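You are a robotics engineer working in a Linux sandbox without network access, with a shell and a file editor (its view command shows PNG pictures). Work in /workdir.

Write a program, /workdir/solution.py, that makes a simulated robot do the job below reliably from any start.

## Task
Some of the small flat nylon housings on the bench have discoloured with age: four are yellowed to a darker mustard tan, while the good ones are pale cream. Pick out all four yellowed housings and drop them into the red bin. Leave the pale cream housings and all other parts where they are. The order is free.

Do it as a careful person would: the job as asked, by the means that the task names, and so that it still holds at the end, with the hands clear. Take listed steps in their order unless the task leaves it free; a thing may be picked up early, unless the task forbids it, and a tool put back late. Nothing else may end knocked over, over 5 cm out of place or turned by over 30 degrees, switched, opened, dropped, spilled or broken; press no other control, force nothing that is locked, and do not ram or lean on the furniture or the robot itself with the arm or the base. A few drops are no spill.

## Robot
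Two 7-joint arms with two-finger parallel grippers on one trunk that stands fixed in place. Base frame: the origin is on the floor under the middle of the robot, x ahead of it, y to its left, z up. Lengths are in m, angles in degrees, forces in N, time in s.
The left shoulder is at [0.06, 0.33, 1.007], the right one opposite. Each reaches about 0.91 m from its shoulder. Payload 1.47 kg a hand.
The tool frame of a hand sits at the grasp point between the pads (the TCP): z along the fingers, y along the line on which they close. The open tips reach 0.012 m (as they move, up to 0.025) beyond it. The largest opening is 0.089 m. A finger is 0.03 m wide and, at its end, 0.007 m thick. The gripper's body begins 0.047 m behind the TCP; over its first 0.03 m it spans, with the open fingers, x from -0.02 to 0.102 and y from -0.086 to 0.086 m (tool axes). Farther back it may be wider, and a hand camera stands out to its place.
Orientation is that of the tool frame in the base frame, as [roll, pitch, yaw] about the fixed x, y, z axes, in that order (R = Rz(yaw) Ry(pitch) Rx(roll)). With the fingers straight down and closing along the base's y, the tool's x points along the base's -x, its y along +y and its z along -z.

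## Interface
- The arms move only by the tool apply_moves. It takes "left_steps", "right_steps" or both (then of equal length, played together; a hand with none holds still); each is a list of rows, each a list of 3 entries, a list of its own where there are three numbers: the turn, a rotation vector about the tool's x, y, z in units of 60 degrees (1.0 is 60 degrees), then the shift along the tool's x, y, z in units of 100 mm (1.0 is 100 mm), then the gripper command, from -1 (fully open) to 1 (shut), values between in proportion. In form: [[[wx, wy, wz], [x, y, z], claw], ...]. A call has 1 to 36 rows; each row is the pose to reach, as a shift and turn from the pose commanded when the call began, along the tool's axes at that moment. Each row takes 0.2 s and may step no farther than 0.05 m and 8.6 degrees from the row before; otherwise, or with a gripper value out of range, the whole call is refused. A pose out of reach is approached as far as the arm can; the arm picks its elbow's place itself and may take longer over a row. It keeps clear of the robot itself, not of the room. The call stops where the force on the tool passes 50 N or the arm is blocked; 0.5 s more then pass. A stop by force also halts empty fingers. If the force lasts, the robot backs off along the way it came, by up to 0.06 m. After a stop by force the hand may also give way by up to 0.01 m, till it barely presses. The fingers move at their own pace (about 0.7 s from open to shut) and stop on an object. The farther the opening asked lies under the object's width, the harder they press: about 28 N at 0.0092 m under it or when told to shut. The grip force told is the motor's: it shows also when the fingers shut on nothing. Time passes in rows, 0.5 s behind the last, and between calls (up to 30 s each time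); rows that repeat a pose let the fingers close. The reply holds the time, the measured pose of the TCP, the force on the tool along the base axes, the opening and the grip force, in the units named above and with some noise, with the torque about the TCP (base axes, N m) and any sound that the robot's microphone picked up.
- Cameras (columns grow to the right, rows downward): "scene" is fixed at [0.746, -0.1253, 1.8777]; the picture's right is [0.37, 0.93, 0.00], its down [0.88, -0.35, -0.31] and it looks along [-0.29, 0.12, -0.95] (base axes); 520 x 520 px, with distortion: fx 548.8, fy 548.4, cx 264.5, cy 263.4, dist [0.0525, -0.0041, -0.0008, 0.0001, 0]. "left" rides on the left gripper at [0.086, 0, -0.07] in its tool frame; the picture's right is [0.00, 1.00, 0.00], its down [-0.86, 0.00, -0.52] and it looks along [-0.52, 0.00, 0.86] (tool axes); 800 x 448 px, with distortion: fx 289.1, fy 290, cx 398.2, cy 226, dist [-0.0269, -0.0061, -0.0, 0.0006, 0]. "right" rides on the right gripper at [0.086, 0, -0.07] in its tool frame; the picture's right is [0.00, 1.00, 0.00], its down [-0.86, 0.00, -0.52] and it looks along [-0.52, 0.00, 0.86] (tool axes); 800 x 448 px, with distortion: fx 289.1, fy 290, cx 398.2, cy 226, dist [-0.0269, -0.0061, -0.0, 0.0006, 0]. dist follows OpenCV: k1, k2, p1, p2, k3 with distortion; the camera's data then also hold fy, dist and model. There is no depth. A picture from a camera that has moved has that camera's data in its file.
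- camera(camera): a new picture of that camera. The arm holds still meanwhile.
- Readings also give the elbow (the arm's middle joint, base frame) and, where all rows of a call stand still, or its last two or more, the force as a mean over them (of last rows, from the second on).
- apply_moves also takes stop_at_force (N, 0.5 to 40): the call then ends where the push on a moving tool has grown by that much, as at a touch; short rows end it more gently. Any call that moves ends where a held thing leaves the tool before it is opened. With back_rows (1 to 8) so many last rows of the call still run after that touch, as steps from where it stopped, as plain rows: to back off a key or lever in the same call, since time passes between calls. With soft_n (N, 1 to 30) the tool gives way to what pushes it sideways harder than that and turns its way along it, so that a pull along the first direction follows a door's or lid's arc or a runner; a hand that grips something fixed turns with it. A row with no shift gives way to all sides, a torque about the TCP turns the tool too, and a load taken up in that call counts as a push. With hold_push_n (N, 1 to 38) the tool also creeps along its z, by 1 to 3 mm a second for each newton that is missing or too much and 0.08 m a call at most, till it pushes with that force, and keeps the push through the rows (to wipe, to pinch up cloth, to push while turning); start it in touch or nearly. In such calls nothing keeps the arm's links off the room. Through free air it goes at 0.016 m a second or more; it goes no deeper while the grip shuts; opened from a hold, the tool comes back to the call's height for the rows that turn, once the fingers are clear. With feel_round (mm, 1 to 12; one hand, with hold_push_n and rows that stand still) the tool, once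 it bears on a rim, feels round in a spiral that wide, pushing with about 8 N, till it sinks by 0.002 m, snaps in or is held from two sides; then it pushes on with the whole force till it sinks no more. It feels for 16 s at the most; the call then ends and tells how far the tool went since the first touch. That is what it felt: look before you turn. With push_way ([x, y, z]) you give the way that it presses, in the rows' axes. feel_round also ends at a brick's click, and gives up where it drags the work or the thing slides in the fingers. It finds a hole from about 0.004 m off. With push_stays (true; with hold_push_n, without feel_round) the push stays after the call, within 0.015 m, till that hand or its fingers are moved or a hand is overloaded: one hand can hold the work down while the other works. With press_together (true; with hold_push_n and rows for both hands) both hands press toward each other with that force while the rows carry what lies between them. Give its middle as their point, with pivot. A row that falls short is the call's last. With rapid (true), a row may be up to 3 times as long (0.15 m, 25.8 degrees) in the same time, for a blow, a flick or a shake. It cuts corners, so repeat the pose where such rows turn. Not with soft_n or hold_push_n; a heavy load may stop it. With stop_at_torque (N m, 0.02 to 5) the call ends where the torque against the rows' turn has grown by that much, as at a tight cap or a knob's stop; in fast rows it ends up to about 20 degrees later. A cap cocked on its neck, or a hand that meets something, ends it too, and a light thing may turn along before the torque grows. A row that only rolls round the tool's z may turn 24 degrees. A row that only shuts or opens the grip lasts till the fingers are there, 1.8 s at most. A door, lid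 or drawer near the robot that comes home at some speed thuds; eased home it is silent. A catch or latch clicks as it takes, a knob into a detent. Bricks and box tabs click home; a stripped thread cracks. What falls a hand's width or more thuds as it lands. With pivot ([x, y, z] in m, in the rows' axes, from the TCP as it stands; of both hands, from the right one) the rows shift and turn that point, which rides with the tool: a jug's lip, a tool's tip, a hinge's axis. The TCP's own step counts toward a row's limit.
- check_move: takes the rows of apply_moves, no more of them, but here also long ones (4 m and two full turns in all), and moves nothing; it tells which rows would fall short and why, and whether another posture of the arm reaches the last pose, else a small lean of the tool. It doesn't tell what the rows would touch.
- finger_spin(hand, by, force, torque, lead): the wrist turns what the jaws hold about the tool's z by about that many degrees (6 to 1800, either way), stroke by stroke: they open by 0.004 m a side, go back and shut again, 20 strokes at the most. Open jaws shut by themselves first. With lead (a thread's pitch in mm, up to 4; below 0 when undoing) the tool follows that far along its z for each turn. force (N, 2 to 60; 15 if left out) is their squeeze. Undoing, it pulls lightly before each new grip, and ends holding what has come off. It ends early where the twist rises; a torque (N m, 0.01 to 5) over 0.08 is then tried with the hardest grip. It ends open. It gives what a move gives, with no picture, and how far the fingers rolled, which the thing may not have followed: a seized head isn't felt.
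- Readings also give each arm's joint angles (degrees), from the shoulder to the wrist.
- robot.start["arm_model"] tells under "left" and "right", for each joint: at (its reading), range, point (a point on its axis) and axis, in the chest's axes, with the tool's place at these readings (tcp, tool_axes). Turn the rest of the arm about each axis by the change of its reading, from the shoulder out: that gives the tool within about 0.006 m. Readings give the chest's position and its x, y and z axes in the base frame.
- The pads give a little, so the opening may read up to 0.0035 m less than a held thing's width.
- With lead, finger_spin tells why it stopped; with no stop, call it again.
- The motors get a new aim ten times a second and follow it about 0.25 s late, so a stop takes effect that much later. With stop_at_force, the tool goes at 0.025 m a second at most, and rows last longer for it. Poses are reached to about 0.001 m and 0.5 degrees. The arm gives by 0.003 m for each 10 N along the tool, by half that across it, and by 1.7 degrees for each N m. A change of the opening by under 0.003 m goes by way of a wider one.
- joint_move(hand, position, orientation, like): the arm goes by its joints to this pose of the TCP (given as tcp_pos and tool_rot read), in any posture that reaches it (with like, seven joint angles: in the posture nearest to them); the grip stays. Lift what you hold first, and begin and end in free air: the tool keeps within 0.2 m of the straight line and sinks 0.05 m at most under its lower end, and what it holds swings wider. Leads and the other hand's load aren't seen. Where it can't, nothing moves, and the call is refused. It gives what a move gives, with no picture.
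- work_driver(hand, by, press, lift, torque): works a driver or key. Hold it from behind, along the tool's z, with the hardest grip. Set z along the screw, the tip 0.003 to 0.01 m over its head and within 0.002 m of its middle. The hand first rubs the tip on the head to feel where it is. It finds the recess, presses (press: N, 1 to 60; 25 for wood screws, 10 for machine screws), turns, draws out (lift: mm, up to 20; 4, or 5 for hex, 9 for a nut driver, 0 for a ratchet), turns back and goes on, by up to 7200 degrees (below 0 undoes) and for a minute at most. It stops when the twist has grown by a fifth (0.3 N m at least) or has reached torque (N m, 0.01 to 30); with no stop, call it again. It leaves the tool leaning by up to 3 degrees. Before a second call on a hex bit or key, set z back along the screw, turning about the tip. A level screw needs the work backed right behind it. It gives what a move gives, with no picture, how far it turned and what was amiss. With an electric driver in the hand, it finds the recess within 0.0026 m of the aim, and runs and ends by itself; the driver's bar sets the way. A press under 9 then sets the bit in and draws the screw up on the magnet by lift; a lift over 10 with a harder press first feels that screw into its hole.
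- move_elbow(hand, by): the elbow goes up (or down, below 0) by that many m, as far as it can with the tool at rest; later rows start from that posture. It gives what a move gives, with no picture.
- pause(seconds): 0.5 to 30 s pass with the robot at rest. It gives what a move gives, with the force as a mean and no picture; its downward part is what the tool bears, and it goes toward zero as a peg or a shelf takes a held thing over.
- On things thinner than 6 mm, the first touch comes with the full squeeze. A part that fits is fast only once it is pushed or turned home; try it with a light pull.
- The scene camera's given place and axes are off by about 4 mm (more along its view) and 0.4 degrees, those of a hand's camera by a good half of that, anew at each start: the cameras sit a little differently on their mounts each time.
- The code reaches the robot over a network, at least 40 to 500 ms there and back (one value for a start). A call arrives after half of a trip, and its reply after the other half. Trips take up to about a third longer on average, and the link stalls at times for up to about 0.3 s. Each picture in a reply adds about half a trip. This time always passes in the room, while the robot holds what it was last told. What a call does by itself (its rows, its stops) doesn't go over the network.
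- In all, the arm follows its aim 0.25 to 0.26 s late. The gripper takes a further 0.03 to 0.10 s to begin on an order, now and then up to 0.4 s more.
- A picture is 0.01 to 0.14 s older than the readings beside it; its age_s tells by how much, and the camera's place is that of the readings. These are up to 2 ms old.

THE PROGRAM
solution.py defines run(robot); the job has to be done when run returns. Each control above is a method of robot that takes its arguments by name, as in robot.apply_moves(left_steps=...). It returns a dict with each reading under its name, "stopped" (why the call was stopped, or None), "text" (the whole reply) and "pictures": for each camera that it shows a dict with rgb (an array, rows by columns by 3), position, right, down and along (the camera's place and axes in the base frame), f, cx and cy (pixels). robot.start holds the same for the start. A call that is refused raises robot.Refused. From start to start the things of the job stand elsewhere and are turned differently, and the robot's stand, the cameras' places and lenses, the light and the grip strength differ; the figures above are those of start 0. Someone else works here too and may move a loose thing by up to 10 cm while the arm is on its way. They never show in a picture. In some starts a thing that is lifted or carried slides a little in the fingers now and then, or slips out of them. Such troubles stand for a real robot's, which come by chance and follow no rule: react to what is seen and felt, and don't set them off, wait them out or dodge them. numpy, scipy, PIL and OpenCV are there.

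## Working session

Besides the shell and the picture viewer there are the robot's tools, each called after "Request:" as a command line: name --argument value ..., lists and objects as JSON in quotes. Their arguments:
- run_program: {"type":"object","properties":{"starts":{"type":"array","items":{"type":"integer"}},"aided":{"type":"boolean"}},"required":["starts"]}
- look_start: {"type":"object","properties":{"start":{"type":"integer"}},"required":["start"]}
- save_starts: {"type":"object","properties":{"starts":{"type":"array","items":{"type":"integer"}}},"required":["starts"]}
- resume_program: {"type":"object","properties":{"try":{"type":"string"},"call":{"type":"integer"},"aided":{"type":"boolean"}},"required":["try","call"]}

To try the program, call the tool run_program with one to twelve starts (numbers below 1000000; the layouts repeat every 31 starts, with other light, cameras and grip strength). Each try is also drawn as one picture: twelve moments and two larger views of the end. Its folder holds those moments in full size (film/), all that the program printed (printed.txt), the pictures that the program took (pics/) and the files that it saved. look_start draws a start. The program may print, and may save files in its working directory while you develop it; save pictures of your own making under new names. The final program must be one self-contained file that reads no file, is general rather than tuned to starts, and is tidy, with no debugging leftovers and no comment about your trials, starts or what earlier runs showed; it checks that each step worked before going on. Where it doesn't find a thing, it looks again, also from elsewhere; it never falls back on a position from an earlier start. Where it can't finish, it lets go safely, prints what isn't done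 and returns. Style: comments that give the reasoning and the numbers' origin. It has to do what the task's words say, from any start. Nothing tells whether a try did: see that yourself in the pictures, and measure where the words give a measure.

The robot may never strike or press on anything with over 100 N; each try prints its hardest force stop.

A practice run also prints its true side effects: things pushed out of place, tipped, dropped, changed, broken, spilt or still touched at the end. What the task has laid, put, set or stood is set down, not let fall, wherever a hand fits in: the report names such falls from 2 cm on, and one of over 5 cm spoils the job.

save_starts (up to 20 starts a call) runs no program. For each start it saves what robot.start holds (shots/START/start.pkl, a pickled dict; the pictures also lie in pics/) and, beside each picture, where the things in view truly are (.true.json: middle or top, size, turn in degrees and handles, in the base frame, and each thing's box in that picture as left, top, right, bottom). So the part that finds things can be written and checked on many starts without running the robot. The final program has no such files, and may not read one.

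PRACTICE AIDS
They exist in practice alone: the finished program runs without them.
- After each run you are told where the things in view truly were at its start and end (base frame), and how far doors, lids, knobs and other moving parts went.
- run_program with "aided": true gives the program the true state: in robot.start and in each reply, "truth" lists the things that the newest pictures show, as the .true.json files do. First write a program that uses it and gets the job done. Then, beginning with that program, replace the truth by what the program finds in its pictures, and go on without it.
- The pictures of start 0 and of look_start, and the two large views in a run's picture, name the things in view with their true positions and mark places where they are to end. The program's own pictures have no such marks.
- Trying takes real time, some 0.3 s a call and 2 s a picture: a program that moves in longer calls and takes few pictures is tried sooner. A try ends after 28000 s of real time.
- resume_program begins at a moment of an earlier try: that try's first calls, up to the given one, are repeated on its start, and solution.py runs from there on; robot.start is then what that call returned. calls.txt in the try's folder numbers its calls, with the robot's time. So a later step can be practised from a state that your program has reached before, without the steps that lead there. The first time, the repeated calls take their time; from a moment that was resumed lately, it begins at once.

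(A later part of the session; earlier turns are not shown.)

```bash
cd /workdir && cat dev/build.sh && sh dev/build.sh clean && wc solution.py && cat solution.py | sed -n 1,420p
```

```text
cd /workdir; cat dev/p1_head.py dev/p2_vision.py dev/p3_plan.py dev/p4_job.py > dev/clean.py
if [ "$1" = clean ]; then cp dev/clean.py solution.py; else cat dev/clean.py dev/p9_log.py $2 > solution.py; fi
python3 -c "import ast;ast.parse(open('solution.py').read())"
 1000  6349 49196 solution.py
"""Pick the four yellowed nylon housings off the bench and drop them into the red bin.

Pictures are laid flat onto the bench, where a housing is a yellowish patch of known outline
and the bin a red box of known size. Each housing is looked at again from just above before it
is gripped, and the bin before the hand goes into it, since things may be moved meanwhile.
Units are metres and radians in the base frame, unless a name or a comment says otherwise.
"""
from collections import namedtuple
from functools import cache
from itertools import product

import cv2
import numpy as np
from scipy.spatial.transform import Rotation

# ---------------------------------------------------------------- the workplace
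BENCH = 0.86                    # height of the bench top; felt for anew before every grip
AREA = ((0.28, 0.92), (-0.60, 0.66))    # x and y range of the bench that the arms can work
WANTED = 4

# A housing is a plate of 36 x 39 x 8 mm with two feet and a tab. This is half of its outline
# in mm, taken from a close picture; the first axis runs across the 36 mm.
THICKNESS = 0.008
HALF_OUTLINE = [(0, -12), (6, -12), (7, -19), (13, -19), (12.5, -11.5), (17, -11.5), (18, 1.5),
                (16, 4), (15, 17), (13, 19), (4.5, 19), (4.5, 20.5), (0, 20.5)]
OUTLINE = np.array(HALF_OUTLINE + [(-a, b) for a, b in HALF_OUTLINE[::-1]])
# Two housings side by side are at least 34 mm apart: nearer sightings are of the same one.
SAME_PLACE = 0.026

# "Tan" is log(red and green over blue), less that of the bench around, which cancels exposure
# and colour cast. Pale nylon measures up to 0.24 and yellowed nylon 0.32 to 0.41. Glare adds
# white and can only lower it: one high reading proves a housing yellowed, a low one nothing.
# Brass, wood and sponge measure 0.47 and more.
TAN_YELLOWED, TAN_MOST = 0.285, 0.45

# The bin is an open box of 130 x 190 x 80 mm, a little narrower at its foot, whose front wall
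# is half as high as the others. Its first axis runs across, the second from front to back.
BIN_HALF = np.array([0.065, 0.095])
BIN_FOOT_HALF = np.array([0.061, 0.088])
BIN_HEIGHT = 0.08
BIN_FRONT_HEIGHT = 0.042
RIM = BENCH + BIN_HEIGHT

Housing = namedtuple("Housing", "xy yaw tan match")
Bin = namedtuple("Bin", "xy yaw")


def turn(angle):
    """The matrix that turns a point of the plane by this angle."""
    c, s = np.cos(angle), np.sin(angle)
    return np.array([[c, -s], [s, c]])


def wrap(angle):
    return (angle + np.pi) % (2 * np.pi) - np.pi


def distance(a, b):
    return float(np.linalg.norm(np.subtract(a, b)))


def is_yellowed(housing):
    return TAN_YELLOWED < housing.tan < TAN_MOST


def is_at(housing, places):
    return any(distance(housing.xy, xy) < SAME_PLACE for xy in places)


# ---------------------------------------------------------------- seeing
class Plan:
    """A picture laid flat onto a level plane. Rows run along x, columns along y."""

    def __init__(self, picture, x_range, y_range, height, cell):
        self.origin, self.cell = np.array([x_range[0], y_range[0]]), cell
        self.eye = picture["position"]
        x, y = np.meshgrid(np.arange(x_range[0], x_range[1] + cell / 2, cell),
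                           np.arange(y_range[0], y_range[1] + cell / 2, cell), indexing="ij")
        rays = np.stack([x, y, np.full_like(x, height)], -1) - self.eye
        depth = np.maximum(rays @ picture["along"], 1e-3)
        a, b = rays @ picture["right"] / depth, rays @ picture["down"] / depth
        r2 = a * a + b * b
        k1, k2, p1, p2, k3 = picture["dist"]
        radial = 1 + r2 * (k1 + r2 * (k2 + r2 * k3))
        u = picture["cx"] + picture["f"] * (a * radial + 2 * p1 * a * b + p2 * (r2 + 2 * a * a))
        v = picture["cy"] + picture["fy"] * (b * radial + 2 * p2 * a * b + p1 * (r2 + 2 * b * b))
        rows, columns = picture["rgb"].shape[:2]
        # Beyond 60 degrees off the axis (r2 = 3) the lens formula folds back on itself.
        self.inside = (r2 < 3) & (u > 2) & (u < columns - 3) & (v > 2) & (v < rows - 3)
        u, v = (np.where(self.inside, w, -9).astype(np.float32) for w in (u, v))
        self.rgb = cv2.remap(picture["rgb"].astype(np.float32), u, v, cv2.INTER_LINEAR)
        red, green, blue = np.log(self.rgb + 1).transpose(2, 0, 1)
        self.tan = (red + green) / 2 - blue
        self.redness = red - green
        # The black fingers tell nothing of what lies behind them, nor does burnt-out glare.
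        level = np.median(self.rgb[self.inside]) if self.inside.any() else 0
        self.lit = self.inside & (self.rgb.max(-1) > 0.38 * level)
        self.burnt = self.rgb.max(-1) > 252

    @classmethod
    def around(cls, picture, xy, half, height, cell):
        return cls(picture, xy[0] + np.array([-half, half]), xy[1] + np.array([-half, half]),
                   height, cell)

    def place(self, row, column):
        return self.origin + self.cell * np.array([row, column])

    def red(self, cast):
        """The bin's plastic: far more red than green, and green like blue (unlike orange)."""
        redness, green_over_blue = self.redness - cast[0], self.tan - self.redness / 2 - cast[1]
        return (self.inside & (redness > 0.28) & (green_over_blue < 0.45 * redness)
                & (self.rgb[..., 0] > 30))

    def cast(self):
        """Red over green and green over blue of the grey that fills most of the plan."""
        grey = self.lit & (np.abs(self.redness) < 0.3)
        if not grey.any():
            return 0.0, 0.0
        return np.median(self.redness[grey]), np.median((self.tan - self.redness / 2)[grey])


def colour_cast(picture):
    return Plan(picture, *AREA, BENCH, 0.006).cast()


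def grow(mask, cells):
    return cv2.dilate(mask.astype(np.uint8), np.ones((2 * cells + 1,) * 2, np.uint8)) > 0


def draw(polygons, shape):
    """Fill polygons, given as (row, column) points, into a new mask, to 1/16 of a cell."""
    mask = np.zeros(shape, np.uint8)
    for polygon in polygons:
        cv2.fillPoly(mask, [np.round(polygon[:, ::-1] * 16).astype(np.int32)], 1, shift=4)
    return mask


# The outline is matched within a disc of 30 mm radius, in cells of 1 mm, at every 4 degrees:
# the housing's corners lie at 24 mm, and a neighbour rarely comes nearer than 33 mm.
DISC_RADIUS, SHIFT, PATCH_RADIUS = 30, 6, 45
DISC = np.hypot(*(np.indices((2 * DISC_RADIUS + 1,) * 2) - DISC_RADIUS)) <= DISC_RADIUS
DISC &= np.indices(DISC.shape).sum(0) % 2 == 0      # every other cell is enough
RING = np.hypot(*(np.indices((2 * PATCH_RADIUS + 1,) * 2) - PATCH_RADIUS)) > DISC_RADIUS
YAWS = np.radians(np.arange(0, 360, 4))
STENCILS = np.dstack([
    cv2.resize(draw([(OUTLINE @ turn(yaw).T + DISC_RADIUS) * 4 + 1.5], (4 * len(DISC),) * 2)
               .astype(np.float32), DISC.shape, interpolation=cv2.INTER_AREA) for yaw in YAWS])
SHIFTS = np.array(list(product(range(-SHIFT, SHIFT + 1), repeat=2)))
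# For each shift, the cells of the flattened patch that lie under the disc.
UNDER_DISC = (SHIFTS[:, None] + np.argwhere(DISC) - DISC_RADIUS + PATCH_RADIUS) @ (len(RING), 1)


def close_up(picture, xy, height, cast):
    """A plan of the patch about xy, the cells of it that can be judged, and their tan above that
    of the bench around; None for that if too little of the bench shows."""
    plan = Plan.around(picture, xy, PATCH_RADIUS / 1000, height, 0.001)
    known = ~grow(~plan.lit | plan.burnt | plan.red(cast), 2)
    bench = plan.tan[known & RING]
    return plan, known, plan.tan - np.median(bench) if len(bench) > 500 else None


def fit_housing(picture, xy, cast, ground=-0.03):
    """Fit the outline to the patch near xy that is more tan than the ground; None if too little
    of it shows."""
    _, known, tan = close_up(picture, xy, BENCH + THICKNESS, cast)
    if tan is None:
        return None

    # Seen aslant, the sides show too, on the camera's side of the top face and less tan than it;
    # and from afar a pixel covers more of the housing, which blurs it.
    sight = picture["position"] - np.append(xy, BENCH + THICKNESS)
    foot = (1000 * THICKNESS * sight[:2] / sight[2]).clip(-8, 8)
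    sides = np.maximum(*(np.roll(STENCILS, (part * foot).round().astype(int), (0, 1))
                         for part in (0.5, 1)))
    blur = 0.5 + 700 * np.linalg.norm(sight) / picture["f"]
    stencils = cv2.GaussianBlur(np.maximum(STENCILS, 0.7 * sides), (0, 0), blur)[DISC]

    # Correlation over the known cells, for all shifts (rows) and turns (columns) at once.
    # Clipping keeps a part that is paled by glare from counting much less than the rest.
    middle = slice(PATCH_RADIUS - 12, PATCH_RADIUS + 13)
    top = max(ground + 0.1, 0.75 * np.percentile(tan[middle, middle], 70))
    weight = known.astype(np.float32).take(UNDER_DISC)
    value = (known * tan.clip(ground, top)).astype(np.float32).take(UNDER_DISC)
    count = weight.sum(1, keepdims=True) + 1e-6
    value -= weight * (value.sum(1, keepdims=True) / count)
    shown = weight @ stencils
    spread = np.maximum(weight @ stencils ** 2 - shown ** 2 / count, 1e-6)
    match = value @ stencils / np.sqrt(spread * (value ** 2).sum(1, keepdims=True) + 1e-9)
    match[(shown < 0.8 * stencils.sum(0)) | (count < 0.7 * DISC.sum())] = 0
    shift, best = np.unravel_index(match.argmax(), match.shape)
    core = UNDER_DISC[shift][(stencils[:, best] > 0.9) & (weight[shift] > 0)]
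    if match[shift, best] <= 0 or not len(core):
        return None
    return Housing(xy + SHIFTS[shift] / 1000, YAWS[best], float(np.median(tan.take(core))),
                   float(match[shift, best]))


def find_housings(picture, least_match=0.86):
    """All housings, pale or yellowed, that this picture shows on the bench."""
    plan = Plan(picture, *AREA, BENCH + THICKNESS, 0.003)
    cast = plan.cast()
    known = plan.lit & ~plan.burnt & ~grow(plan.red(cast), 1)
    if not known.any():
        return []
    # The bench's own tint changes with the lamps: take it as the median over 0.11 m.
    tan = np.where(known, plan.tan - np.median(plan.tan[known]), 0)
    bench = (cv2.medianBlur((128 + 250 * tan).clip(0, 255).astype(np.uint8), 37) - 128.0) / 250
    tan = np.where(known, tan - bench, 0).astype(np.float32)
    patch = cv2.GaussianBlur(tan.clip(-0.05, 0.4), (0, 0), 3)
    # A housing is yellowish all over its middle (21 mm) and has plain ground about it (81 mm);
    # asking for that spares fitting the outline to the whole heap of other parts.
    filled = cv2.blur((tan > 0.06).astype(np.float32), (7, 7)) > 0.85
    apart = cv2.blur((known & (np.abs(tan) < 0.06)).astype(np.float32), (27, 27)) > 0.35
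    peaks = filled & apart & (patch == cv2.dilate(patch, np.ones((11, 11), np.uint8)))
    found = []
    for row, column in np.argwhere(peaks):
        housing = fit_housing(picture, plan.place(row, column), cast)
        if housing and housing.match >= least_match and housing.tan < TAN_MOST:
            found.append(housing)
    return merge(found)


def fit_awry(picture, xy):
    """Fits for a yellowed housing that is known to be near xy but shows no clean outline."""
    cast = colour_cast(picture)
    # In case it lies on a pale one, the outline is also fitted with all that is pale as ground.
    fits = [fit_housing(picture, xy + step, cast, ground)
            for step in product((-0.011, 0, 0.011), repeat=2) for ground in (-0.03, 0.21)]
    fits = [h for h in fits if h and h.match > 0.88]
    # On its edge it is a mere patch of 3 square cm or more, whose middle is 18 mm over the
    # bench. The jaws are to shut across its narrow way. Any outline goes before this.
    plan, known, tan = close_up(picture, xy, BENCH + 0.018, cast)
    if tan is not None:
        patch = known & ~RING & (cv2.GaussianBlur(tan, (0, 0), 1) > TAN_YELLOWED)
        if patch.sum() > 200:
            cells = np.argwhere(patch)
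            narrow = np.linalg.eigh(np.cov(cells.T))[1][:, 0]
            fits.append(Housing(plan.place(*cells.mean(0)), np.arctan2(narrow[1], narrow[0]),
                                float(np.median(tan[patch])), 0.5))
    return [h for h in fits if is_yellowed(h)]


def merge(sightings):
    """One entry for each housing: the best fit's place, with the highest tan seen there."""
    merged = []
    for housing in sorted(sightings, key=lambda h: -h.match):
        for i, other in enumerate(merged):
            if distance(housing.xy, other.xy) < SAME_PLACE:
                merged[i] = other._replace(tan=max(other.tan, housing.tan))
                break
        else:
            merged.append(housing)
    return merged


def bin_walls():
    """Floor, sides, back and low front of the bin as quadrangles in its own axes."""
    def corner(across, along, height):
        half = BIN_FOOT_HALF + (BIN_HALF - BIN_FOOT_HALF) * height / BIN_HEIGHT
        return (across * half[0], along * half[1], height)

    ring = [(-1, -1), (1, -1), (1, 1), (-1, 1)]
    heights = [BIN_FRONT_HEIGHT] + 3 * [BIN_HEIGHT]
    return np.array([[corner(*c, 0) for c in ring]]
                    + [[corner(*a, 0), corner(*b, 0), corner(*b, h), corner(*a, h)]
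                       for a, b, h in zip(ring, ring[1:] + ring[:1], heights)])


BIN_WALLS = bin_walls()


def bin_outline(plan, xy, yaw):
    """What a bin at this place would cover in a plan at the height of its rim."""
    corners = BIN_WALLS[..., :2] @ turn(yaw).T + xy
    scale = (plan.eye[2] - RIM) / (plan.eye[2] - BENCH - BIN_WALLS[..., 2:])
    flat = plan.eye[:2] + (corners - plan.eye[:2]) * scale
    return draw((flat - plan.origin) / plan.cell, plan.inside.shape)


def find_bin(pictures):
    """The bin's place and turn: where its walls cover the most red in all these pictures.
    None unless one of them shows more than half of it."""
    views = []
    for picture in pictures:
        wide = Plan(picture, *AREA, RIM, 0.004)
        count, _, stats, centres = cv2.connectedComponentsWithStats(
            wide.red(wide.cast()).astype(np.uint8))
        areas = stats[1:, cv2.CC_STAT_AREA] * wide.cell ** 2
        # The red parts in the heap are under 30 square cm; the bin's opening is 250.
        if count > 1 and areas.max() > 0.006:
            views.append((areas.max(), wide.place(*centres[1 + areas.argmax()][::-1]),
                          picture, wide.cast()))
    if not views:
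        return None
    guess = max(views, key=lambda view: view[0])[1]
    evidence = []
    for _, _, picture, cast in views:
        plan = Plan.around(picture, guess, 0.22, RIM, 0.002)
        # An arm may hide the bin, so what isn't red speaks only half as loudly.
        # A camera's error grows with its distance, so the near ones count for more.
        votes = np.where(plan.red(cast), 1, np.where(plan.lit, -0.5, 0))
        evidence.append((plan, (votes / distance(plan.eye, (*guess, RIM))).astype(np.float32)))

    def cover(pose):
        return sum(float(votes.ravel() @ bin_outline(plan, pose[:2], pose[2]).ravel())
                   for plan, votes in evidence)

    def climb(pose, steps):
        best = cover(pose)
        for step in steps:
            # A turn of ten times the step moves the bin's ends as far as the step does.
            moves = np.vstack([np.diag([step, step, 10 * step]), -np.diag([step, step, 10 * step])])
            while True:
                scores = [cover(pose + move) for move in moves]
                if max(scores) <= best:
                    break
                best, pose = max(scores), pose + moves[np.argmax(scores)]
        return best, pose

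    _, pose = max((climb(np.append(guess, yaw), (0.02, 0.008))
                   for yaw in np.radians(np.arange(0, 180, 45))), key=lambda fit: fit[0])
    _, pose = max((climb(pose + (0, 0, yaw), (0.008, 0.003, 0.001)) for yaw in (0, np.pi)),
                  key=lambda fit: fit[0])
    shown = max(np.mean(votes[bin_outline(plan, pose[:2], pose[2]) > 0] > 0)
                for plan, votes in evidence)
    return Bin(pose[:2], pose[2]) if shown > 0.55 else None


def bin_moved(picture, bin_):
    """Whether red shows more than 12 mm beside the bin's known place. Up to 15 square cm of it
    are seen with the bin at rest; a shift of 5 cm lays about 45 there."""
    plan = Plan.around(picture, bin_.xy, 0.2, RIM, 0.004)
    red = plan.red(colour_cast(picture))
    return (red & ~grow(bin_outline(plan, *bin_), 3)).sum() * plan.cell ** 2 > 0.0018


def find_fallen(picture, earlier, bin_):
    """The places outside the bin that have turned tan since an earlier picture of the same
    camera. This finds a fallen housing whether it leans, stands or lies on something."""
    now, then = (Plan(p, *AREA, BENCH + THICKNESS, 0.003) for p in (picture, earlier))
    known = now.lit & then.lit & ~grow(now.red(now.cast()), 1)
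    tan, before = (cv2.GaussianBlur(np.where(known, p.tan - np.median(p.tan[known]), 0), (0, 0), 1)
                   for p in (now, then))
    # On a pale housing, a yellowed one adds 0.12 or more. On its edge it covers 3 square cm,
    # and the blur leaves it two thirds of its tan.
    new = (tan - before > 0.1) & (tan > 0.18)
    _, _, stats, centres = cv2.connectedComponentsWithStats(new.astype(np.uint8))
    places = [now.place(row, column) for (column, row), area
              in zip(centres[1:], stats[1:, cv2.CC_STAT_AREA]) if area * now.cell ** 2 > 0.00015]
    return [xy for xy in places if (np.abs((xy - bin_.xy) @ turn(bin_.yaw)) > BIN_HALF).any()]


def count_in_bin(picture, bin_):
    """How many housings lie in the bin, by a picture from above its middle."""
    plan = Plan.around(picture, bin_.xy, 0.12, BENCH + THICKNESS, 0.001)
    local = np.abs((np.indices(plan.tan.shape).transpose(1, 2, 0) * plan.cell - 0.12) @ turn(bin_.yaw))
    floor = (local < BIN_FOOT_HALF - 0.002).all(-1)
    # Nylon is more green than blue. The bin is not, whether it looks red or, in glare, pink.
    cast = colour_cast(picture)
    nylon = (plan.tan - plan.redness / 2 - cast[1] > 0.11) & (plan.redness - cast[0] < 0.4)
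    # Lay outlines over it one by one. Housings may overlap, so a part that is covered already
    # costs nothing, while bare floor under an outline counts against it.
    votes = np.where(nylon & floor, 1, np.where(plan.burnt, 0, -1)).astype(np.float32)
    stencils = [np.ascontiguousarray(STENCILS[..., i]) for i in range(0, len(YAWS), 3)]
    count = 0
    while count < WANTED:
        gain, (column, row), stencil = max(
            ((*cv2.minMaxLoc(cv2.matchTemplate(votes, s, cv2.TM_CCORR))[1::2], s) for s in stencils),
            key=lambda fit: fit[0])
        if gain < 0.2 * stencil.sum():
            break
        under = votes[row:row + len(stencil), column:column + len(stencil)]
        under[grow(stencil > 0.3, 2) & (under > 0)] = 0
        count += 1
    # One that stands on its edge fits no outline, but leaves a patch of 8 x 36 mm or more.
    rest = cv2.morphologyEx((votes > 0).astype(np.uint8), cv2.MORPH_OPEN, np.ones((6, 6), np.uint8))
    areas = cv2.connectedComponentsWithStats(rest)[2][1:, cv2.CC_STAT_AREA]
    return min(count + int((areas > 250).sum()), WANTED)


# ---------------------------------------------------------------- the hands
SHOULDER = {"left": np.array([0.06, 0.33, 1.007]), "right": np.array([0.06, -0.33, 1.007])}
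SIDE = {"left": 1, "right": -1}     # the right arm's joints count the other way round
FULL_OPENING = 0.089
CAMERA_ON_HAND = np.array([0.086, 0, -0.07])
# Sideways moves are made at this height of the TCP or above: the tips then pass 25 mm over the
# bin, the tallest thing where the hands work.
TRAVEL = RIM + 0.05
# The last joint ends 5 degrees either side of where the camera points at the shoulder.
SPIN_LIMIT = np.radians(150)


class Pose(namedtuple("Pose", "position heading lean")):
    """A tool pose. heading is the way the camera's side faces; lean is a level vector that
    gives the way and the angle by which the fingers swing out from pointing straight down."""

    @classmethod
    def tilted(cls, position, heading, tilt=0.0):
        """Swung toward the camera's side by tilt, which keeps the two fingers level."""
        return cls(np.array(position, float), heading, tilt * turn(heading)[:, 0])

    @classmethod
    def from_reading(cls, position, angles):
        axes = Rotation.from_euler("xyz", angles, degrees=True).as_matrix()
        swing = np.arccos(np.clip(-axes[2, 2], -1, 1))
        lean = axes[:2, 2] / np.sinc(swing / np.pi)
        upright = Rotation.from_rotvec([-lean[1], lean[0], 0]).apply(axes[:, 0])
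        return cls(np.array(position), np.arctan2(upright[1], upright[0]), lean)

    @property
    def axes(self):
        c, s = np.cos(self.heading), np.sin(self.heading)
        swing = Rotation.from_rotvec([self.lean[1], -self.lean[0], 0]).as_matrix()
        return swing @ np.array([[c, s, 0], [s, -c, 0], [0, 0, -1]])

    def moved(self, shift):
        return self._replace(position=self.position + shift)

    def drawn_back(self, height):
        """Moved along the fingers till the TCP is at this height."""
```

```bash
cd /workdir && sed -n 420,1000p solution.py
```

```text
        """Moved along the fingers till the TCP is at this height."""
        along = self.axes[:, 2]
        return self.moved(along * (height - self.position[2]) / along[2])


def bearing(hand, position):
    """The direction in which this point lies from the hand's shoulder."""
    x, y = position[:2] - SHOULDER[hand][:2]
    return np.arctan2(y, x)


def spin(hand, pose):
    """The heading counted from straight outward; the last joint turns by about this much."""
    return wrap(pose.heading - bearing(hand, pose.position))


def in_reach(hand, pose):
    """By arm_model the wrist lies 0.247 m behind the TCP and 0.076 m off the tool's axis, and
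    upper arm and forearm span 0.649 m; 13 mm are kept back so the elbow stays a little bent."""
    along = pose.axes[:, 2]
    arm = pose.position - 0.247 * along - SHOULDER[hand]
    span = np.hypot(arm @ along, np.linalg.norm(np.cross(arm, along)) - 0.076)
    return span < 0.636 and abs(spin(hand, pose)) < SPIN_LIMIT


def tip_length(opening):
    """How far the tips stand beyond the TCP. They swing on links of 55 mm: 12 mm fully open,
    23 mm at an opening of 50 mm, 25 mm shut, as touching the bench with them bears out."""
    return np.sqrt(0.055 ** 2 - (opening / 2 - 0.009) ** 2) - 0.030


def box_edges(x_range, y_range, z):
    """Points about 8 mm apart round a rectangle that lies square to the tool's axis."""
    xs, ys = (np.linspace(a, b, int((b - a) / 0.008) + 2) for a, b in (x_range, y_range))
    return [(x, y, z) for x in xs for y in y_range] + [(x, y, z) for x in x_range for y in ys]


@cache
def hand_shape(opening):
    """Points on the outside of fingers, body and camera, in tool axes."""
    points = []
    for back in np.arange(0, 0.101, 0.01):
        # A finger is 7 mm thick at its end and its links stand out by 42 mm at their widest.
        half = opening / 2 + np.interp(back, (0.012, 0.035, 0.05, 0.08), (0.007, 0.018, 0.033, 0.042))
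        wide = np.interp(back, (0.04, 0.07), (0.015, 0.02))
        points += box_edges((-wide, wide), (-half, half), tip_length(opening) - back)
    for back in np.arange(0.047, 0.14, 0.012):
        wide = np.interp(back, (0.047, 0.077, 0.11), (0.02, 0.03, 0.045))
        points += box_edges((-wide, wide), (-0.055, 0.055), -back)
        points += box_edges((0.055, 0.102), (-0.025, 0.025), -back)
    return np.array(points)


def bin_clearance(bin_, pose, shape):
    """The least distance from the hand to the bin's walls, all taken as of full height.
    Their thickness is 4 mm at the sides and, with lip and ledge, 14 mm at the ends."""
    points = pose.position + shape @ pose.axes.T
    local = np.abs((points[:, :2] - bin_.xy) @ turn(bin_.yaw))
    outside = np.linalg.norm((local - BIN_HALF).clip(0), axis=1)
    inside = (BIN_HALF - (0.004, 0.014) - local).min(1).clip(0)
    return np.hypot(outside + inside, (points[:, 2] - RIM).clip(0)).min()


def finger_clearance(xy, heading, opening, neighbours):
    """The least distance from where the two tips come down to the other housings."""
    least = 1.0
    for other in neighbours:
        corners = (other.xy + OUTLINE / 1000 @ turn(other.yaw).T - xy) @ turn(heading)
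        gap = np.abs(np.abs(corners) - (0, opening / 2 + 0.0035)) - (0.015, 0.0035)
        least = min(least, np.linalg.norm(gap.clip(0), axis=1).min())
    return least


# way names the hand and the housing's side, by which one grasp is told from another.
Grasp = namedtuple("Grasp", "hand pose opening way")


def plan_grasp(housing, bin_, neighbours, poses, penalties):
    """The best way to take a housing with either hand; None if there is none.

    Best is straight down and square to its sides. A tilt gains reach or room beside the bin,
    but grips with the pads' corners. Askew, the closing jaws turn the housing into line. Set
    11 mm off its middle, the 30 mm wide fingers get at a housing that lies against a wall.
    """
    options = []
    for hand, side, skew, tilt, offset in product(
            SHOULDER, range(4), (0, -12, 12, -24, 24, -36, 36), (0, 8, -8, 16, -16, 24, -24, 32, 40),
            (0, -0.011, 0.011)):
        heading = housing.yaw + np.radians(90 + 90 * side + skew)
        swing = wrap(heading - bearing(hand, housing.xy))
        # The right hand is preferred because it reaches into the bin upright.
        cost = (abs(skew) / 12 + abs(tilt) / 10 + 150 * abs(offset) + 0.3 * (side % 2)
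                + 1.0 * (hand == "left") + 0.15 * abs(swing - spin(hand, poses[hand]))
                + penalties.get((hand, side), 0))
        options.append((cost, hand, side, heading, np.radians(tilt), offset))

    best_cost, best = np.inf, None
    for cost, hand, side, heading, tilt, offset in sorted(options):
        if cost >= best_cost:
            break
        # 10 mm to spare on either side covers a hand camera's error some three times over.
        opening = np.ptp(OUTLINE @ turn(heading - housing.yaw)[:, 1]) / 1000 + 0.020
        middle = housing.xy + offset * turn(heading)[:, 0]
        pose = Pose.tilted((*middle, BENCH), heading, tilt)
        # Put the lowest edge of the tips on the bench, and the part of the pads that comes
        # low enough to grip (all of them upright, the low corner when tilted) at the middle.
        lowest = pose.axes @ (-0.015 * np.sign(tilt), 0, tip_length(opening))
        gripping = pose.axes @ (-np.clip(0.03 * tilt, -0.011, 0.011), 0, tip_length(opening))
        pose = pose.moved(-np.append(gripping[:2], lowest[2]))
        if not (in_reach(hand, pose) and in_reach(hand, pose.drawn_back(TRAVEL))):
            continue
        shape = hand_shape(round(opening, 3))
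        room = 1.0
        for height in np.linspace(pose.position[2], TRAVEL, 5):
            if room >= 0.005:
                room = min(room, bin_clearance(bin_, pose.drawn_back(height), shape))
        if room < 0.005:
            continue
        beside = finger_clearance(middle, heading, opening, neighbours)
        cost += 200 * max(0, 0.015 - room) + 400 * max(0, 0.009 - beside)
        if cost < best_cost:
            best_cost, best = cost, Grasp(hand, pose, opening, (hand, side))
    return best


# Four places in the bin, in its axes, where housings come to lie side by side.
BIN_SPOTS = np.array(list(product((-0.021, 0.021), (-0.023, 0.023))))
RELEASE_OPENING = 0.050
Drop = namedtuple("Drop", "pose spot")


def plan_drop(hand, bin_, present, used_spots):
    """The pose deep in the bin at which to let go; None if this hand can't get there."""
    tip = tip_length(0.036)
    held = box_edges((-0.024, 0.024), (-0.02, 0.02), tip)
    shape = np.vstack([hand_shape(RELEASE_OPENING), held])
    options = []
    for spot, step, tilt in product(range(len(BIN_SPOTS)), range(16), range(0, 61, 10)):
        heading = bin_.yaw + step * np.pi / 8
        swing = wrap(heading - bearing(hand, bin_.xy))
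        cost = tilt / 15 + 0.3 * abs(swing - spin(hand, present)) + 3 * used_spots.count(spot)
        options.append((cost, spot, heading, np.radians(tilt)))

    best_cost, best = np.inf, None
    for cost, spot, heading, tilt in sorted(options):
        if cost >= best_cost:
            break
        pose = Pose.tilted((*(bin_.xy + turn(bin_.yaw) @ BIN_SPOTS[spot]), BENCH), heading, tilt)
        pose = pose.moved(-tip * pose.axes[:, 2])
        if not in_reach(hand, pose.moved((0, 0, TRAVEL - pose.position[2]))):
            continue
        # Sink from the rim as far as 10 mm of room are left. The tips stay 25 mm over the
        # bench: above the bin's floor and two housings on it.
        deepest = None
        for height in np.arange(BIN_HEIGHT + 0.015, 0.024, -0.01):
            lower = pose.moved((0, 0, height))
            if not in_reach(hand, lower) or bin_clearance(bin_, lower, shape) < 0.01:
                break
            deepest, fall = lower, height - 0.025
        if deepest is not None and cost + 50 * fall < best_cost:
            best_cost, best = cost + 50 * fall, Drop(deepest, spot)
    return best


# ---------------------------------------------------------------- moving
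class Arms:
    """Moves the hands by poses in the base frame and keeps the latest readings."""

    def __init__(self, robot):
        self.robot, self.readings = robot, robot.start
        self.opening = {hand: FULL_OPENING for hand in SHOULDER}

    def pose(self, hand):
        return Pose.from_reading(self.readings[hand + "_tcp_pos"], self.readings[hand + "_tool_rot"])

    def poses(self):
        return {hand: self.pose(hand) for hand in SHOULDER}

    def holds(self, hand):
        """Told to shut, the jaws stay apart only on something. A housing gives from 5 mm
        (on its edge, with the pads' give) to 47 mm (from corner to corner)."""
        return self.opening[hand] == 0 and 0.004 < self.readings[hand + "_grip_width"] < 0.05

    def play(self, hand, rows, **options):
        claw = 1 - 2 * self.opening[hand] / FULL_OPENING
        steps = [[list(np.degrees(swing) / 60), list(shift / 0.1), claw] for swing, shift in rows]
        self.readings = self.robot.apply_moves(**{hand + "_steps": steps}, **options)
        return self.readings["stopped"] is None

    def grip(self, hand, opening):
        """Set the jaws; five still rows cover their 0.7 s of travel and a late start."""
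        self.opening[hand] = opening
        self.play(hand, [(np.zeros(3), np.zeros(3))] * 5)

    def move(self, hand, target, feeling=False):
        """Go straight to the pose; False if the move was stopped on the way. When feeling, it
        goes slowly and stops at 4 N, which is eight times the force sensor's noise."""
        start = self.pose(hand)
        # Turn the way round that keeps the last joint off its end.
        joint = SIDE[hand] * np.radians(self.readings[hand + "_joint angles"][-1])
        swing = (bearing(hand, target.position) + spin(hand, target)
                 - bearing(hand, start.position) - joint - wrap(spin(hand, start) - joint))
        shift, lean = target.position - start.position, target.lean - start.lean
        # Rows may be 50 mm and 8.6 degrees long.
        count = int(max(np.linalg.norm(shift) / (0.005 if feeling else 0.04),
                        (abs(swing) + np.linalg.norm(lean)) / np.radians(8))) + 1
        path = [Pose(start.position + t * shift, start.heading + t * swing, start.lean + t * lean)
                for t in np.arange(1, count + 1) / count]
        # A call takes 36 rows, and is kept under half a turn so that each turn is unambiguous.
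        length = 36 if abs(swing) < 2 else 18
        for first in range(0, count, length):
            back = start.axes.T
            rows = [(Rotation.from_matrix(back @ pose.axes).as_rotvec(),
                     back @ (pose.position - start.position)) for pose in path[first:first + length]]
            if not self.play(hand, rows, **({"stop_at_force": 4} if feeling else {})):
                return False
            start = path[first + len(rows) - 1]
        return True

    def arrive(self, hand, target):
        """Move, and correct once if the readings differ from the aim; True when it is there."""
        for _ in range(2):
            if not self.move(hand, target):
                return False
            now = self.pose(hand)
            if (distance(now.position, target.position) < 0.003
                    and distance(now.axes, target.axes) < 0.04):
                return True
        return False

    def rise(self, hand):
        """Draw the fingers back along themselves to the height for travel."""
        pose = self.pose(hand)
        return pose.position[2] > TRAVEL - 0.005 or self.move(hand, pose.drawn_back(TRAVEL))

    def park(self, hand):
        """Beside the shoulder, out of the other arm's way and of the scene camera's view."""
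        place = SHOULDER[hand] * (1, 1.6, 1) + (0.28, 0, 0.1)
        if distance(self.pose(hand).position, place) > 0.02:
            self.rise(hand)
            kept = np.clip(spin(hand, self.pose(hand)), -2.3, 2.3)
            if self.move(hand, Pose.tilted(place, bearing(hand, place) + kept)):
                self.unwind(hand)

    def unwind(self, hand):
        """With the hand near the shoulder, joints 1 and 3 lie almost in line and drift against
        each other, till the first meets its end when the arm reaches across to the bin. Here
        they can be set back while the tool hardly moves."""
        position, angles = self.readings[hand + "_tcp_pos"], self.readings[hand + "_joint angles"]
        if abs(angles[2]) > 25:
            first = -SIDE[hand] * float(np.degrees(bearing(hand, np.array(position))))
            try:
                self.readings = self.robot.joint_move(
                    hand=hand, position=position, orientation=self.readings[hand + "_tool_rot"],
                    like=[first, -25, 0, angles[3], 0, angles[5], angles[6]])
            except self.robot.Refused:
                pass    # Nothing has moved, and the arm can work on as it is.

    def travel(self, hand, target):
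        """Clear the way, then go to a pose at or above the height for travel."""
        self.park("left" if hand == "right" else "right")
        return self.rise(hand) and self.arrive(hand, target)

    def lay_down(self, hand):
        """Lower what the hand holds till it touches, and let go."""
        self.move(hand, self.pose(hand).drawn_back(BENCH + 0.01), feeling=True)
        # Off the bench by a hair, the opening fingers don't scrape on it.
        self.move(hand, self.pose(hand).moved((0, 0, 0.001)))
        self.grip(hand, RELEASE_OPENING)
        self.rise(hand)


# ---------------------------------------------------------------- the job
MOST_STEPS = 30     # four picks are needed; the rest is for slips, misses and searches
SEARCH_ROUNDS = 3


class Job:
    def __init__(self, robot):
        self.robot, self.arms = robot, Arms(robot)
        self.housings = []      # as last seen on the bench
        self.bin = None
        self.counted = 0        # housings last seen in the bin
        self.delivered = 0      # those, and any that were let go in it but lie under another
        self.used_spots = []
        self.fallen = []        # places that have turned tan since the start
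        self.given_up = []      # places where a pick came to nothing since the last search
        self.pale = []          # as first seen; one may later be hidden under a fallen housing
        self.strip_middle = None
        self.scene_shift, self.first_scene = np.zeros(3), None

    # -- looking
    def picture(self, camera):
        picture = self.robot.camera(camera=camera)["pictures"][camera]
        return self.aligned(picture) if camera == "scene" else picture

    def aligned(self, scene):
        return dict(scene, position=scene["position"] + self.scene_shift)

    def note(self, sightings):
        """Take in new sightings. They replace the old places, but not a higher tan."""
        self.housings = merge(sightings + [old._replace(match=0) for old in self.housings])
        if self.strip_middle is None and self.housings:
            self.strip_middle = np.median([h.xy for h in self.housings], axis=0)

    def note_bin(self, pictures):
        found = find_bin(pictures)
        self.bin = found or self.bin
        return found is not None

    def bin_stands(self, picture):
        """Whether the bin is still in its place, by this picture and the scene camera's. If not,
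        it is found anew, though only roughly where an arm hides a part of it."""
        pictures = [picture, self.picture("scene")]
        if not any(bin_moved(p, self.bin) for p in pictures):
            return True
        self.note_bin(pictures)
        return False

    def first_look(self):
        """Use the hands' pictures of the start, and the scene camera once the arms are out of its
        view. From 1 m away it errs by up to 2 cm on the bench, so it is shifted to agree with
        the hands' cameras on the housings that both see."""
        pictures = [self.robot.start["pictures"][hand] for hand in SHOULDER]
        near = merge([h for picture in pictures for h in find_housings(picture)])
        self.clear_hands()
        scene = self.picture("scene")
        far = find_housings(scene)
        gaps = [a.xy - b.xy for a in near for b in far if distance(a.xy, b.xy) < 0.03]
        if len(gaps) >= 3:
            self.scene_shift[:2] = np.median(gaps, axis=0)
        self.first_scene = self.aligned(scene)
        self.note(near + [h._replace(xy=h.xy + self.scene_shift[:2]) for h in far])
        self.note_bin(pictures + [self.first_scene])
        self.pale = [h for h in self.housings if not is_yellowed(h)]

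    def yellowed(self):
        return [h for h in self.housings if is_yellowed(h) and not is_at(h, self.given_up)]

    def forget(self, housing):
        self.housings = self.others(housing)

    def others(self, housing):
        return [h for h in self.housings if distance(h.xy, housing.xy) > SAME_PLACE]

    def overview(self):
        """With both arms out of the way, look at the whole bench from the scene camera."""
        self.clear_hands()
        scene = self.picture("scene")
        self.note(find_housings(scene))
        self.note_bin([scene])
        if self.bin and self.delivered < WANTED:
            self.fallen = find_fallen(scene, self.first_scene, self.bin)
            self.note([Housing(xy, 0, TAN_YELLOWED + 0.01, 0) for xy in self.fallen])

    def search(self, round_):
        """Count the bin anew, then look along the bench from the hands. Their places and turns
        change with each round, so that glare and the bin hide other parts of it each time."""
        if self.bin:
            self.look_into_bin("right")
        x, swing = ((0.5, -1.2), (0.56, 1.2), (0.53, 0))[round_ % 3]
        for hand, y in (("right", -0.42), ("right", -0.1), ("left", 0.15), ("left", 0.42)):
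            if self.bin and (self.yellowed() or self.counted == WANTED):
                return
            place = np.array([x, y, BENCH + 0.24])
            self.arms.travel(hand, Pose.tilted(place, bearing(hand, place) + swing, 0.25))
            picture = self.picture(hand)
            self.note(find_housings(picture))
            if self.bin is None:
                self.note_bin([picture])

    def inspect(self, hand, expected):
        """From above its expected place, find a housing that now proves to be yellowed. If glare
        pales it, step to where the lamps aren't mirrored in it. It may have been moved by 10 cm."""
        above, awry = self.arms.pose(hand), []
        known = [h.xy for h in self.others(expected)]
        inward = turn(bearing(hand, above.position) + np.pi)
        for step in ((0, 0), (0.05, 0.1), (0.05, -0.1), (0.13, 0)):
            if any(step):
                aside = above.moved((*(inward @ step), 0.01))
                if not (in_reach(hand, aside) and self.arms.arrive(hand, aside)):
                    continue
            picture = self.picture(hand)
            seen = sorted(find_housings(picture), key=lambda h: distance(h.xy, expected.xy))
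            self.note(seen)
            there = [h for h in seen if distance(h.xy, expected.xy) < SAME_PLACE]
            moved = [h for h in seen if distance(h.xy, expected.xy) < 0.13 and not is_at(h, known)]
            proven = [h for h in there or moved if is_yellowed(h)]
            if proven:
                if not there:
                    self.forget(expected)
                self.bin_stands(picture)
                return proven[0]
            # Only what has newly come to a place is taken without a clean outline: other parts
            # on the bench are of much the same colour.
            if is_at(expected, self.fallen):
                awry += fit_awry(picture, expected.xy)
        self.forget(expected)
        return max(awry, key=lambda h: h.match, default=None)

    # -- picking
    def pick(self, housing):
        """Take this housing and lift it. Gives the hand that holds it, or None."""
        arms, penalties, inspected_by, misses = self.arms, {}, None, 0
        for _ in range(8):
            grasp = plan_grasp(housing, self.bin, self.others(housing), arms.poses(), penalties)
            if grasp is None:
                print(f"No way to grip the housing at {housing.xy.round(3)}.")
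                break
            hand, above = grasp.hand, grasp.pose.drawn_back(TRAVEL)
            fresh = inspected_by == hand
            arms.opening[hand] = grasp.opening if fresh else FULL_OPENING
            if not arms.travel(hand, above):
                penalties[grasp.way] = penalties.get(grasp.way, 0) + 3
            elif not fresh:
                expected, housing = housing, self.inspect(hand, housing)
                if housing is None:
                    return None
                # After a move of more than 3 cm, it is looked at again from above its new place.
                inspected_by = hand if distance(housing.xy, expected.xy) < 0.03 else None
                continue
            else:
                # Within 5 cm of another housing it may have fallen on that one or stand beside
                # it, so every other try is made with the tips above that one's top.
                raised = misses % 2 == 0 and any(distance(h.xy, housing.xy) < 0.05
                                                 for h in self.pale + self.others(housing))
                if self.take(grasp, housing, raised):
                    self.forget(housing)
                    return hand
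                misses += 1
                penalties[grasp.way] = penalties.get(grasp.way, 0) + 1.5
            inspected_by = None
        self.forget(housing)
        return None

    def take(self, grasp, housing, raised):
        """From above: feel for the bench (or stop one housing's thickness over it, if raised),
        shut on the housing and lift it."""
        arms, hand = self.arms, grasp.hand
        floor = grasp.pose.position[2] + raised * (THICKNESS + 0.001)
        touched = not arms.move(hand, grasp.pose.drawn_back(floor - 0.008 * (not raised)),
                                feeling=True)
        level = arms.pose(hand).position[2]
        # A touch half a housing too high is on a housing or another part, not on the bench.
        if (touched or raised) and level < floor + THICKNESS / 2:
            # The tips reach farther as they shut; they are to end 1 mm over the bench.
            lift = tip_length(0.036) - tip_length(grasp.opening) + 0.001
            arms.move(hand, grasp.pose.drawn_back(level + lift))
            near = [h for h in find_housings(self.picture(hand))
                    if is_yellowed(h) and distance(h.xy, housing.xy) < SAME_PLACE]
            if all(distance(h.xy, housing.xy) < 0.009 for h in near):
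                arms.grip(hand, 0)
                if arms.holds(hand):
                    arms.rise(hand)
                if arms.holds(hand):
                    return True
                arms.grip(hand, grasp.opening)
        arms.rise(hand)
        return False

    # -- delivering
    def deliver(self, hand):
        """Carry what the hand holds into the bin and let go. Whatever happens on the way, the
        hand ends empty and it is noted where the housing went."""
        arms, checked = self.arms, False
        for _ in range(6):
            drop = plan_drop(hand, self.bin, arms.pose(hand), self.used_spots)
            if drop is None:
                break
            above = drop.pose.moved((0, 0, TRAVEL - drop.pose.position[2]))
            if not (arms.travel(hand, above) and arms.holds(hand)):
                break
            if not checked:
                checked = True
                if not self.bin_stands(self.picture(hand)):
                    self.look_into_bin(hand)
                    continue
            arms.move(hand, drop.pose, feeling=True)
            # Stopped well short, the hand is on the rim: the bin isn't where it was seen.
            if arms.holds(hand) and distance(arms.pose(hand).position, drop.pose.position) < 0.015:
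                arms.grip(hand, RELEASE_OPENING)
                self.used_spots.append(drop.spot)
                self.delivered += 1
            arms.move(hand, above)
            if not arms.holds(hand):
                break
            self.look_into_bin(hand)
        if arms.holds(hand):
            self.set_down(hand)
            return
        arms.grip(hand, FULL_OPENING)
        if distance(arms.pose(hand).position[:2], self.bin.xy) < 0.16:
            self.look_into_bin(hand)
        else:
            self.note(find_housings(self.picture(hand)))

    def look_into_bin(self, hand):
        """From straight above the bin, note its place, what is in it and what lies around."""
        arms = self.arms
        heading = bearing(hand, self.bin.xy) if hand == "left" else arms.pose(hand).heading
        for tilt in np.radians((20, 35, 50)):
            pose = Pose.tilted((*self.bin.xy, TRAVEL + 0.02), heading, tilt)
            pose = pose.moved(-(pose.axes @ CAMERA_ON_HAND) * (1, 1, 0))
            if in_reach(hand, pose):
                arms.travel(hand, pose)
                break
        picture = self.picture(hand)
        # A housing in the fingers could be taken for one in the bin.
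        if self.note_bin([picture]) and not arms.holds(hand):
            self.counted = count_in_bin(picture, self.bin)
            self.delivered = max(self.delivered, self.counted)
        self.note(find_housings(picture))

    def set_down(self, hand):
        """Lay the held housing on a free place amid the others, near the right arm, which
        reaches the bin wherever it stands."""
        arms = self.arms
        middle = self.strip_middle
        places = [middle + step for step in product((-0.05, 0, 0.05), np.arange(-0.2, 0.21, 0.04))]

        def merit(xy):
            room = min([distance(xy, h.xy) for h in self.housings] + [distance(xy, self.bin.xy) - 0.13])
            return min(room, 0.065) - 0.15 * distance(xy, SHOULDER["right"][:2])

        for xy in sorted(places, key=merit, reverse=True):
            pose = Pose.tilted((*xy, TRAVEL), bearing(hand, xy))
            if in_reach(hand, pose) and (arms.travel(hand, pose) or not arms.holds(hand)):
                break
        self.overview()

    # -- the whole
    def work(self):
        self.first_look()
        rounds = 0
        for _ in range(MOST_STEPS):
            if self.bin and self.yellowed():
                # From right to left, so that the arms take turns only once.
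                housing = min(self.yellowed(), key=lambda h: h.xy[1])
                hand = self.pick(housing)
                if hand:
                    self.deliver(hand)
                else:
                    self.given_up.append(housing.xy)
                continue
            self.overview()
            if self.bin and self.yellowed():
                continue
            # Where not all are seen in the bin, the bench is searched before it is believed
            # that one hides another.
            if (self.counted == WANTED or (self.delivered >= WANTED and rounds > 0)
                    or rounds == SEARCH_ROUNDS):
                break
            self.search(rounds)
            self.given_up, rounds = [], rounds + 1

    def clear_hands(self):
        for hand in SHOULDER:
            if self.arms.holds(hand):
                self.arms.lay_down(hand)
            self.arms.park(hand)

    def report(self):
        if self.bin is None:
            print("Not done: the red bin was not found.")
        elif self.delivered < WANTED or self.yellowed():
            left = [h.xy.round(2).tolist() for h in self.housings if is_yellowed(h)]
            print(f"Not done: {self.delivered} of {WANTED} yellowed housings went into the bin. "
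                  f"Still seen on the bench: {left or 'none'}.")
        else:
            print(f"Done: {WANTED} yellowed housings went into the bin, {self.counted} can be told "
                  "apart there, and none is seen on the bench.")


def run(robot):
    job = Job(robot)
    for step in (job.work, job.clear_hands):
        try:
            step()
        except robot.Refused as refusal:
            print(f"The robot refused a call: {refusal}")
    job.report()
```

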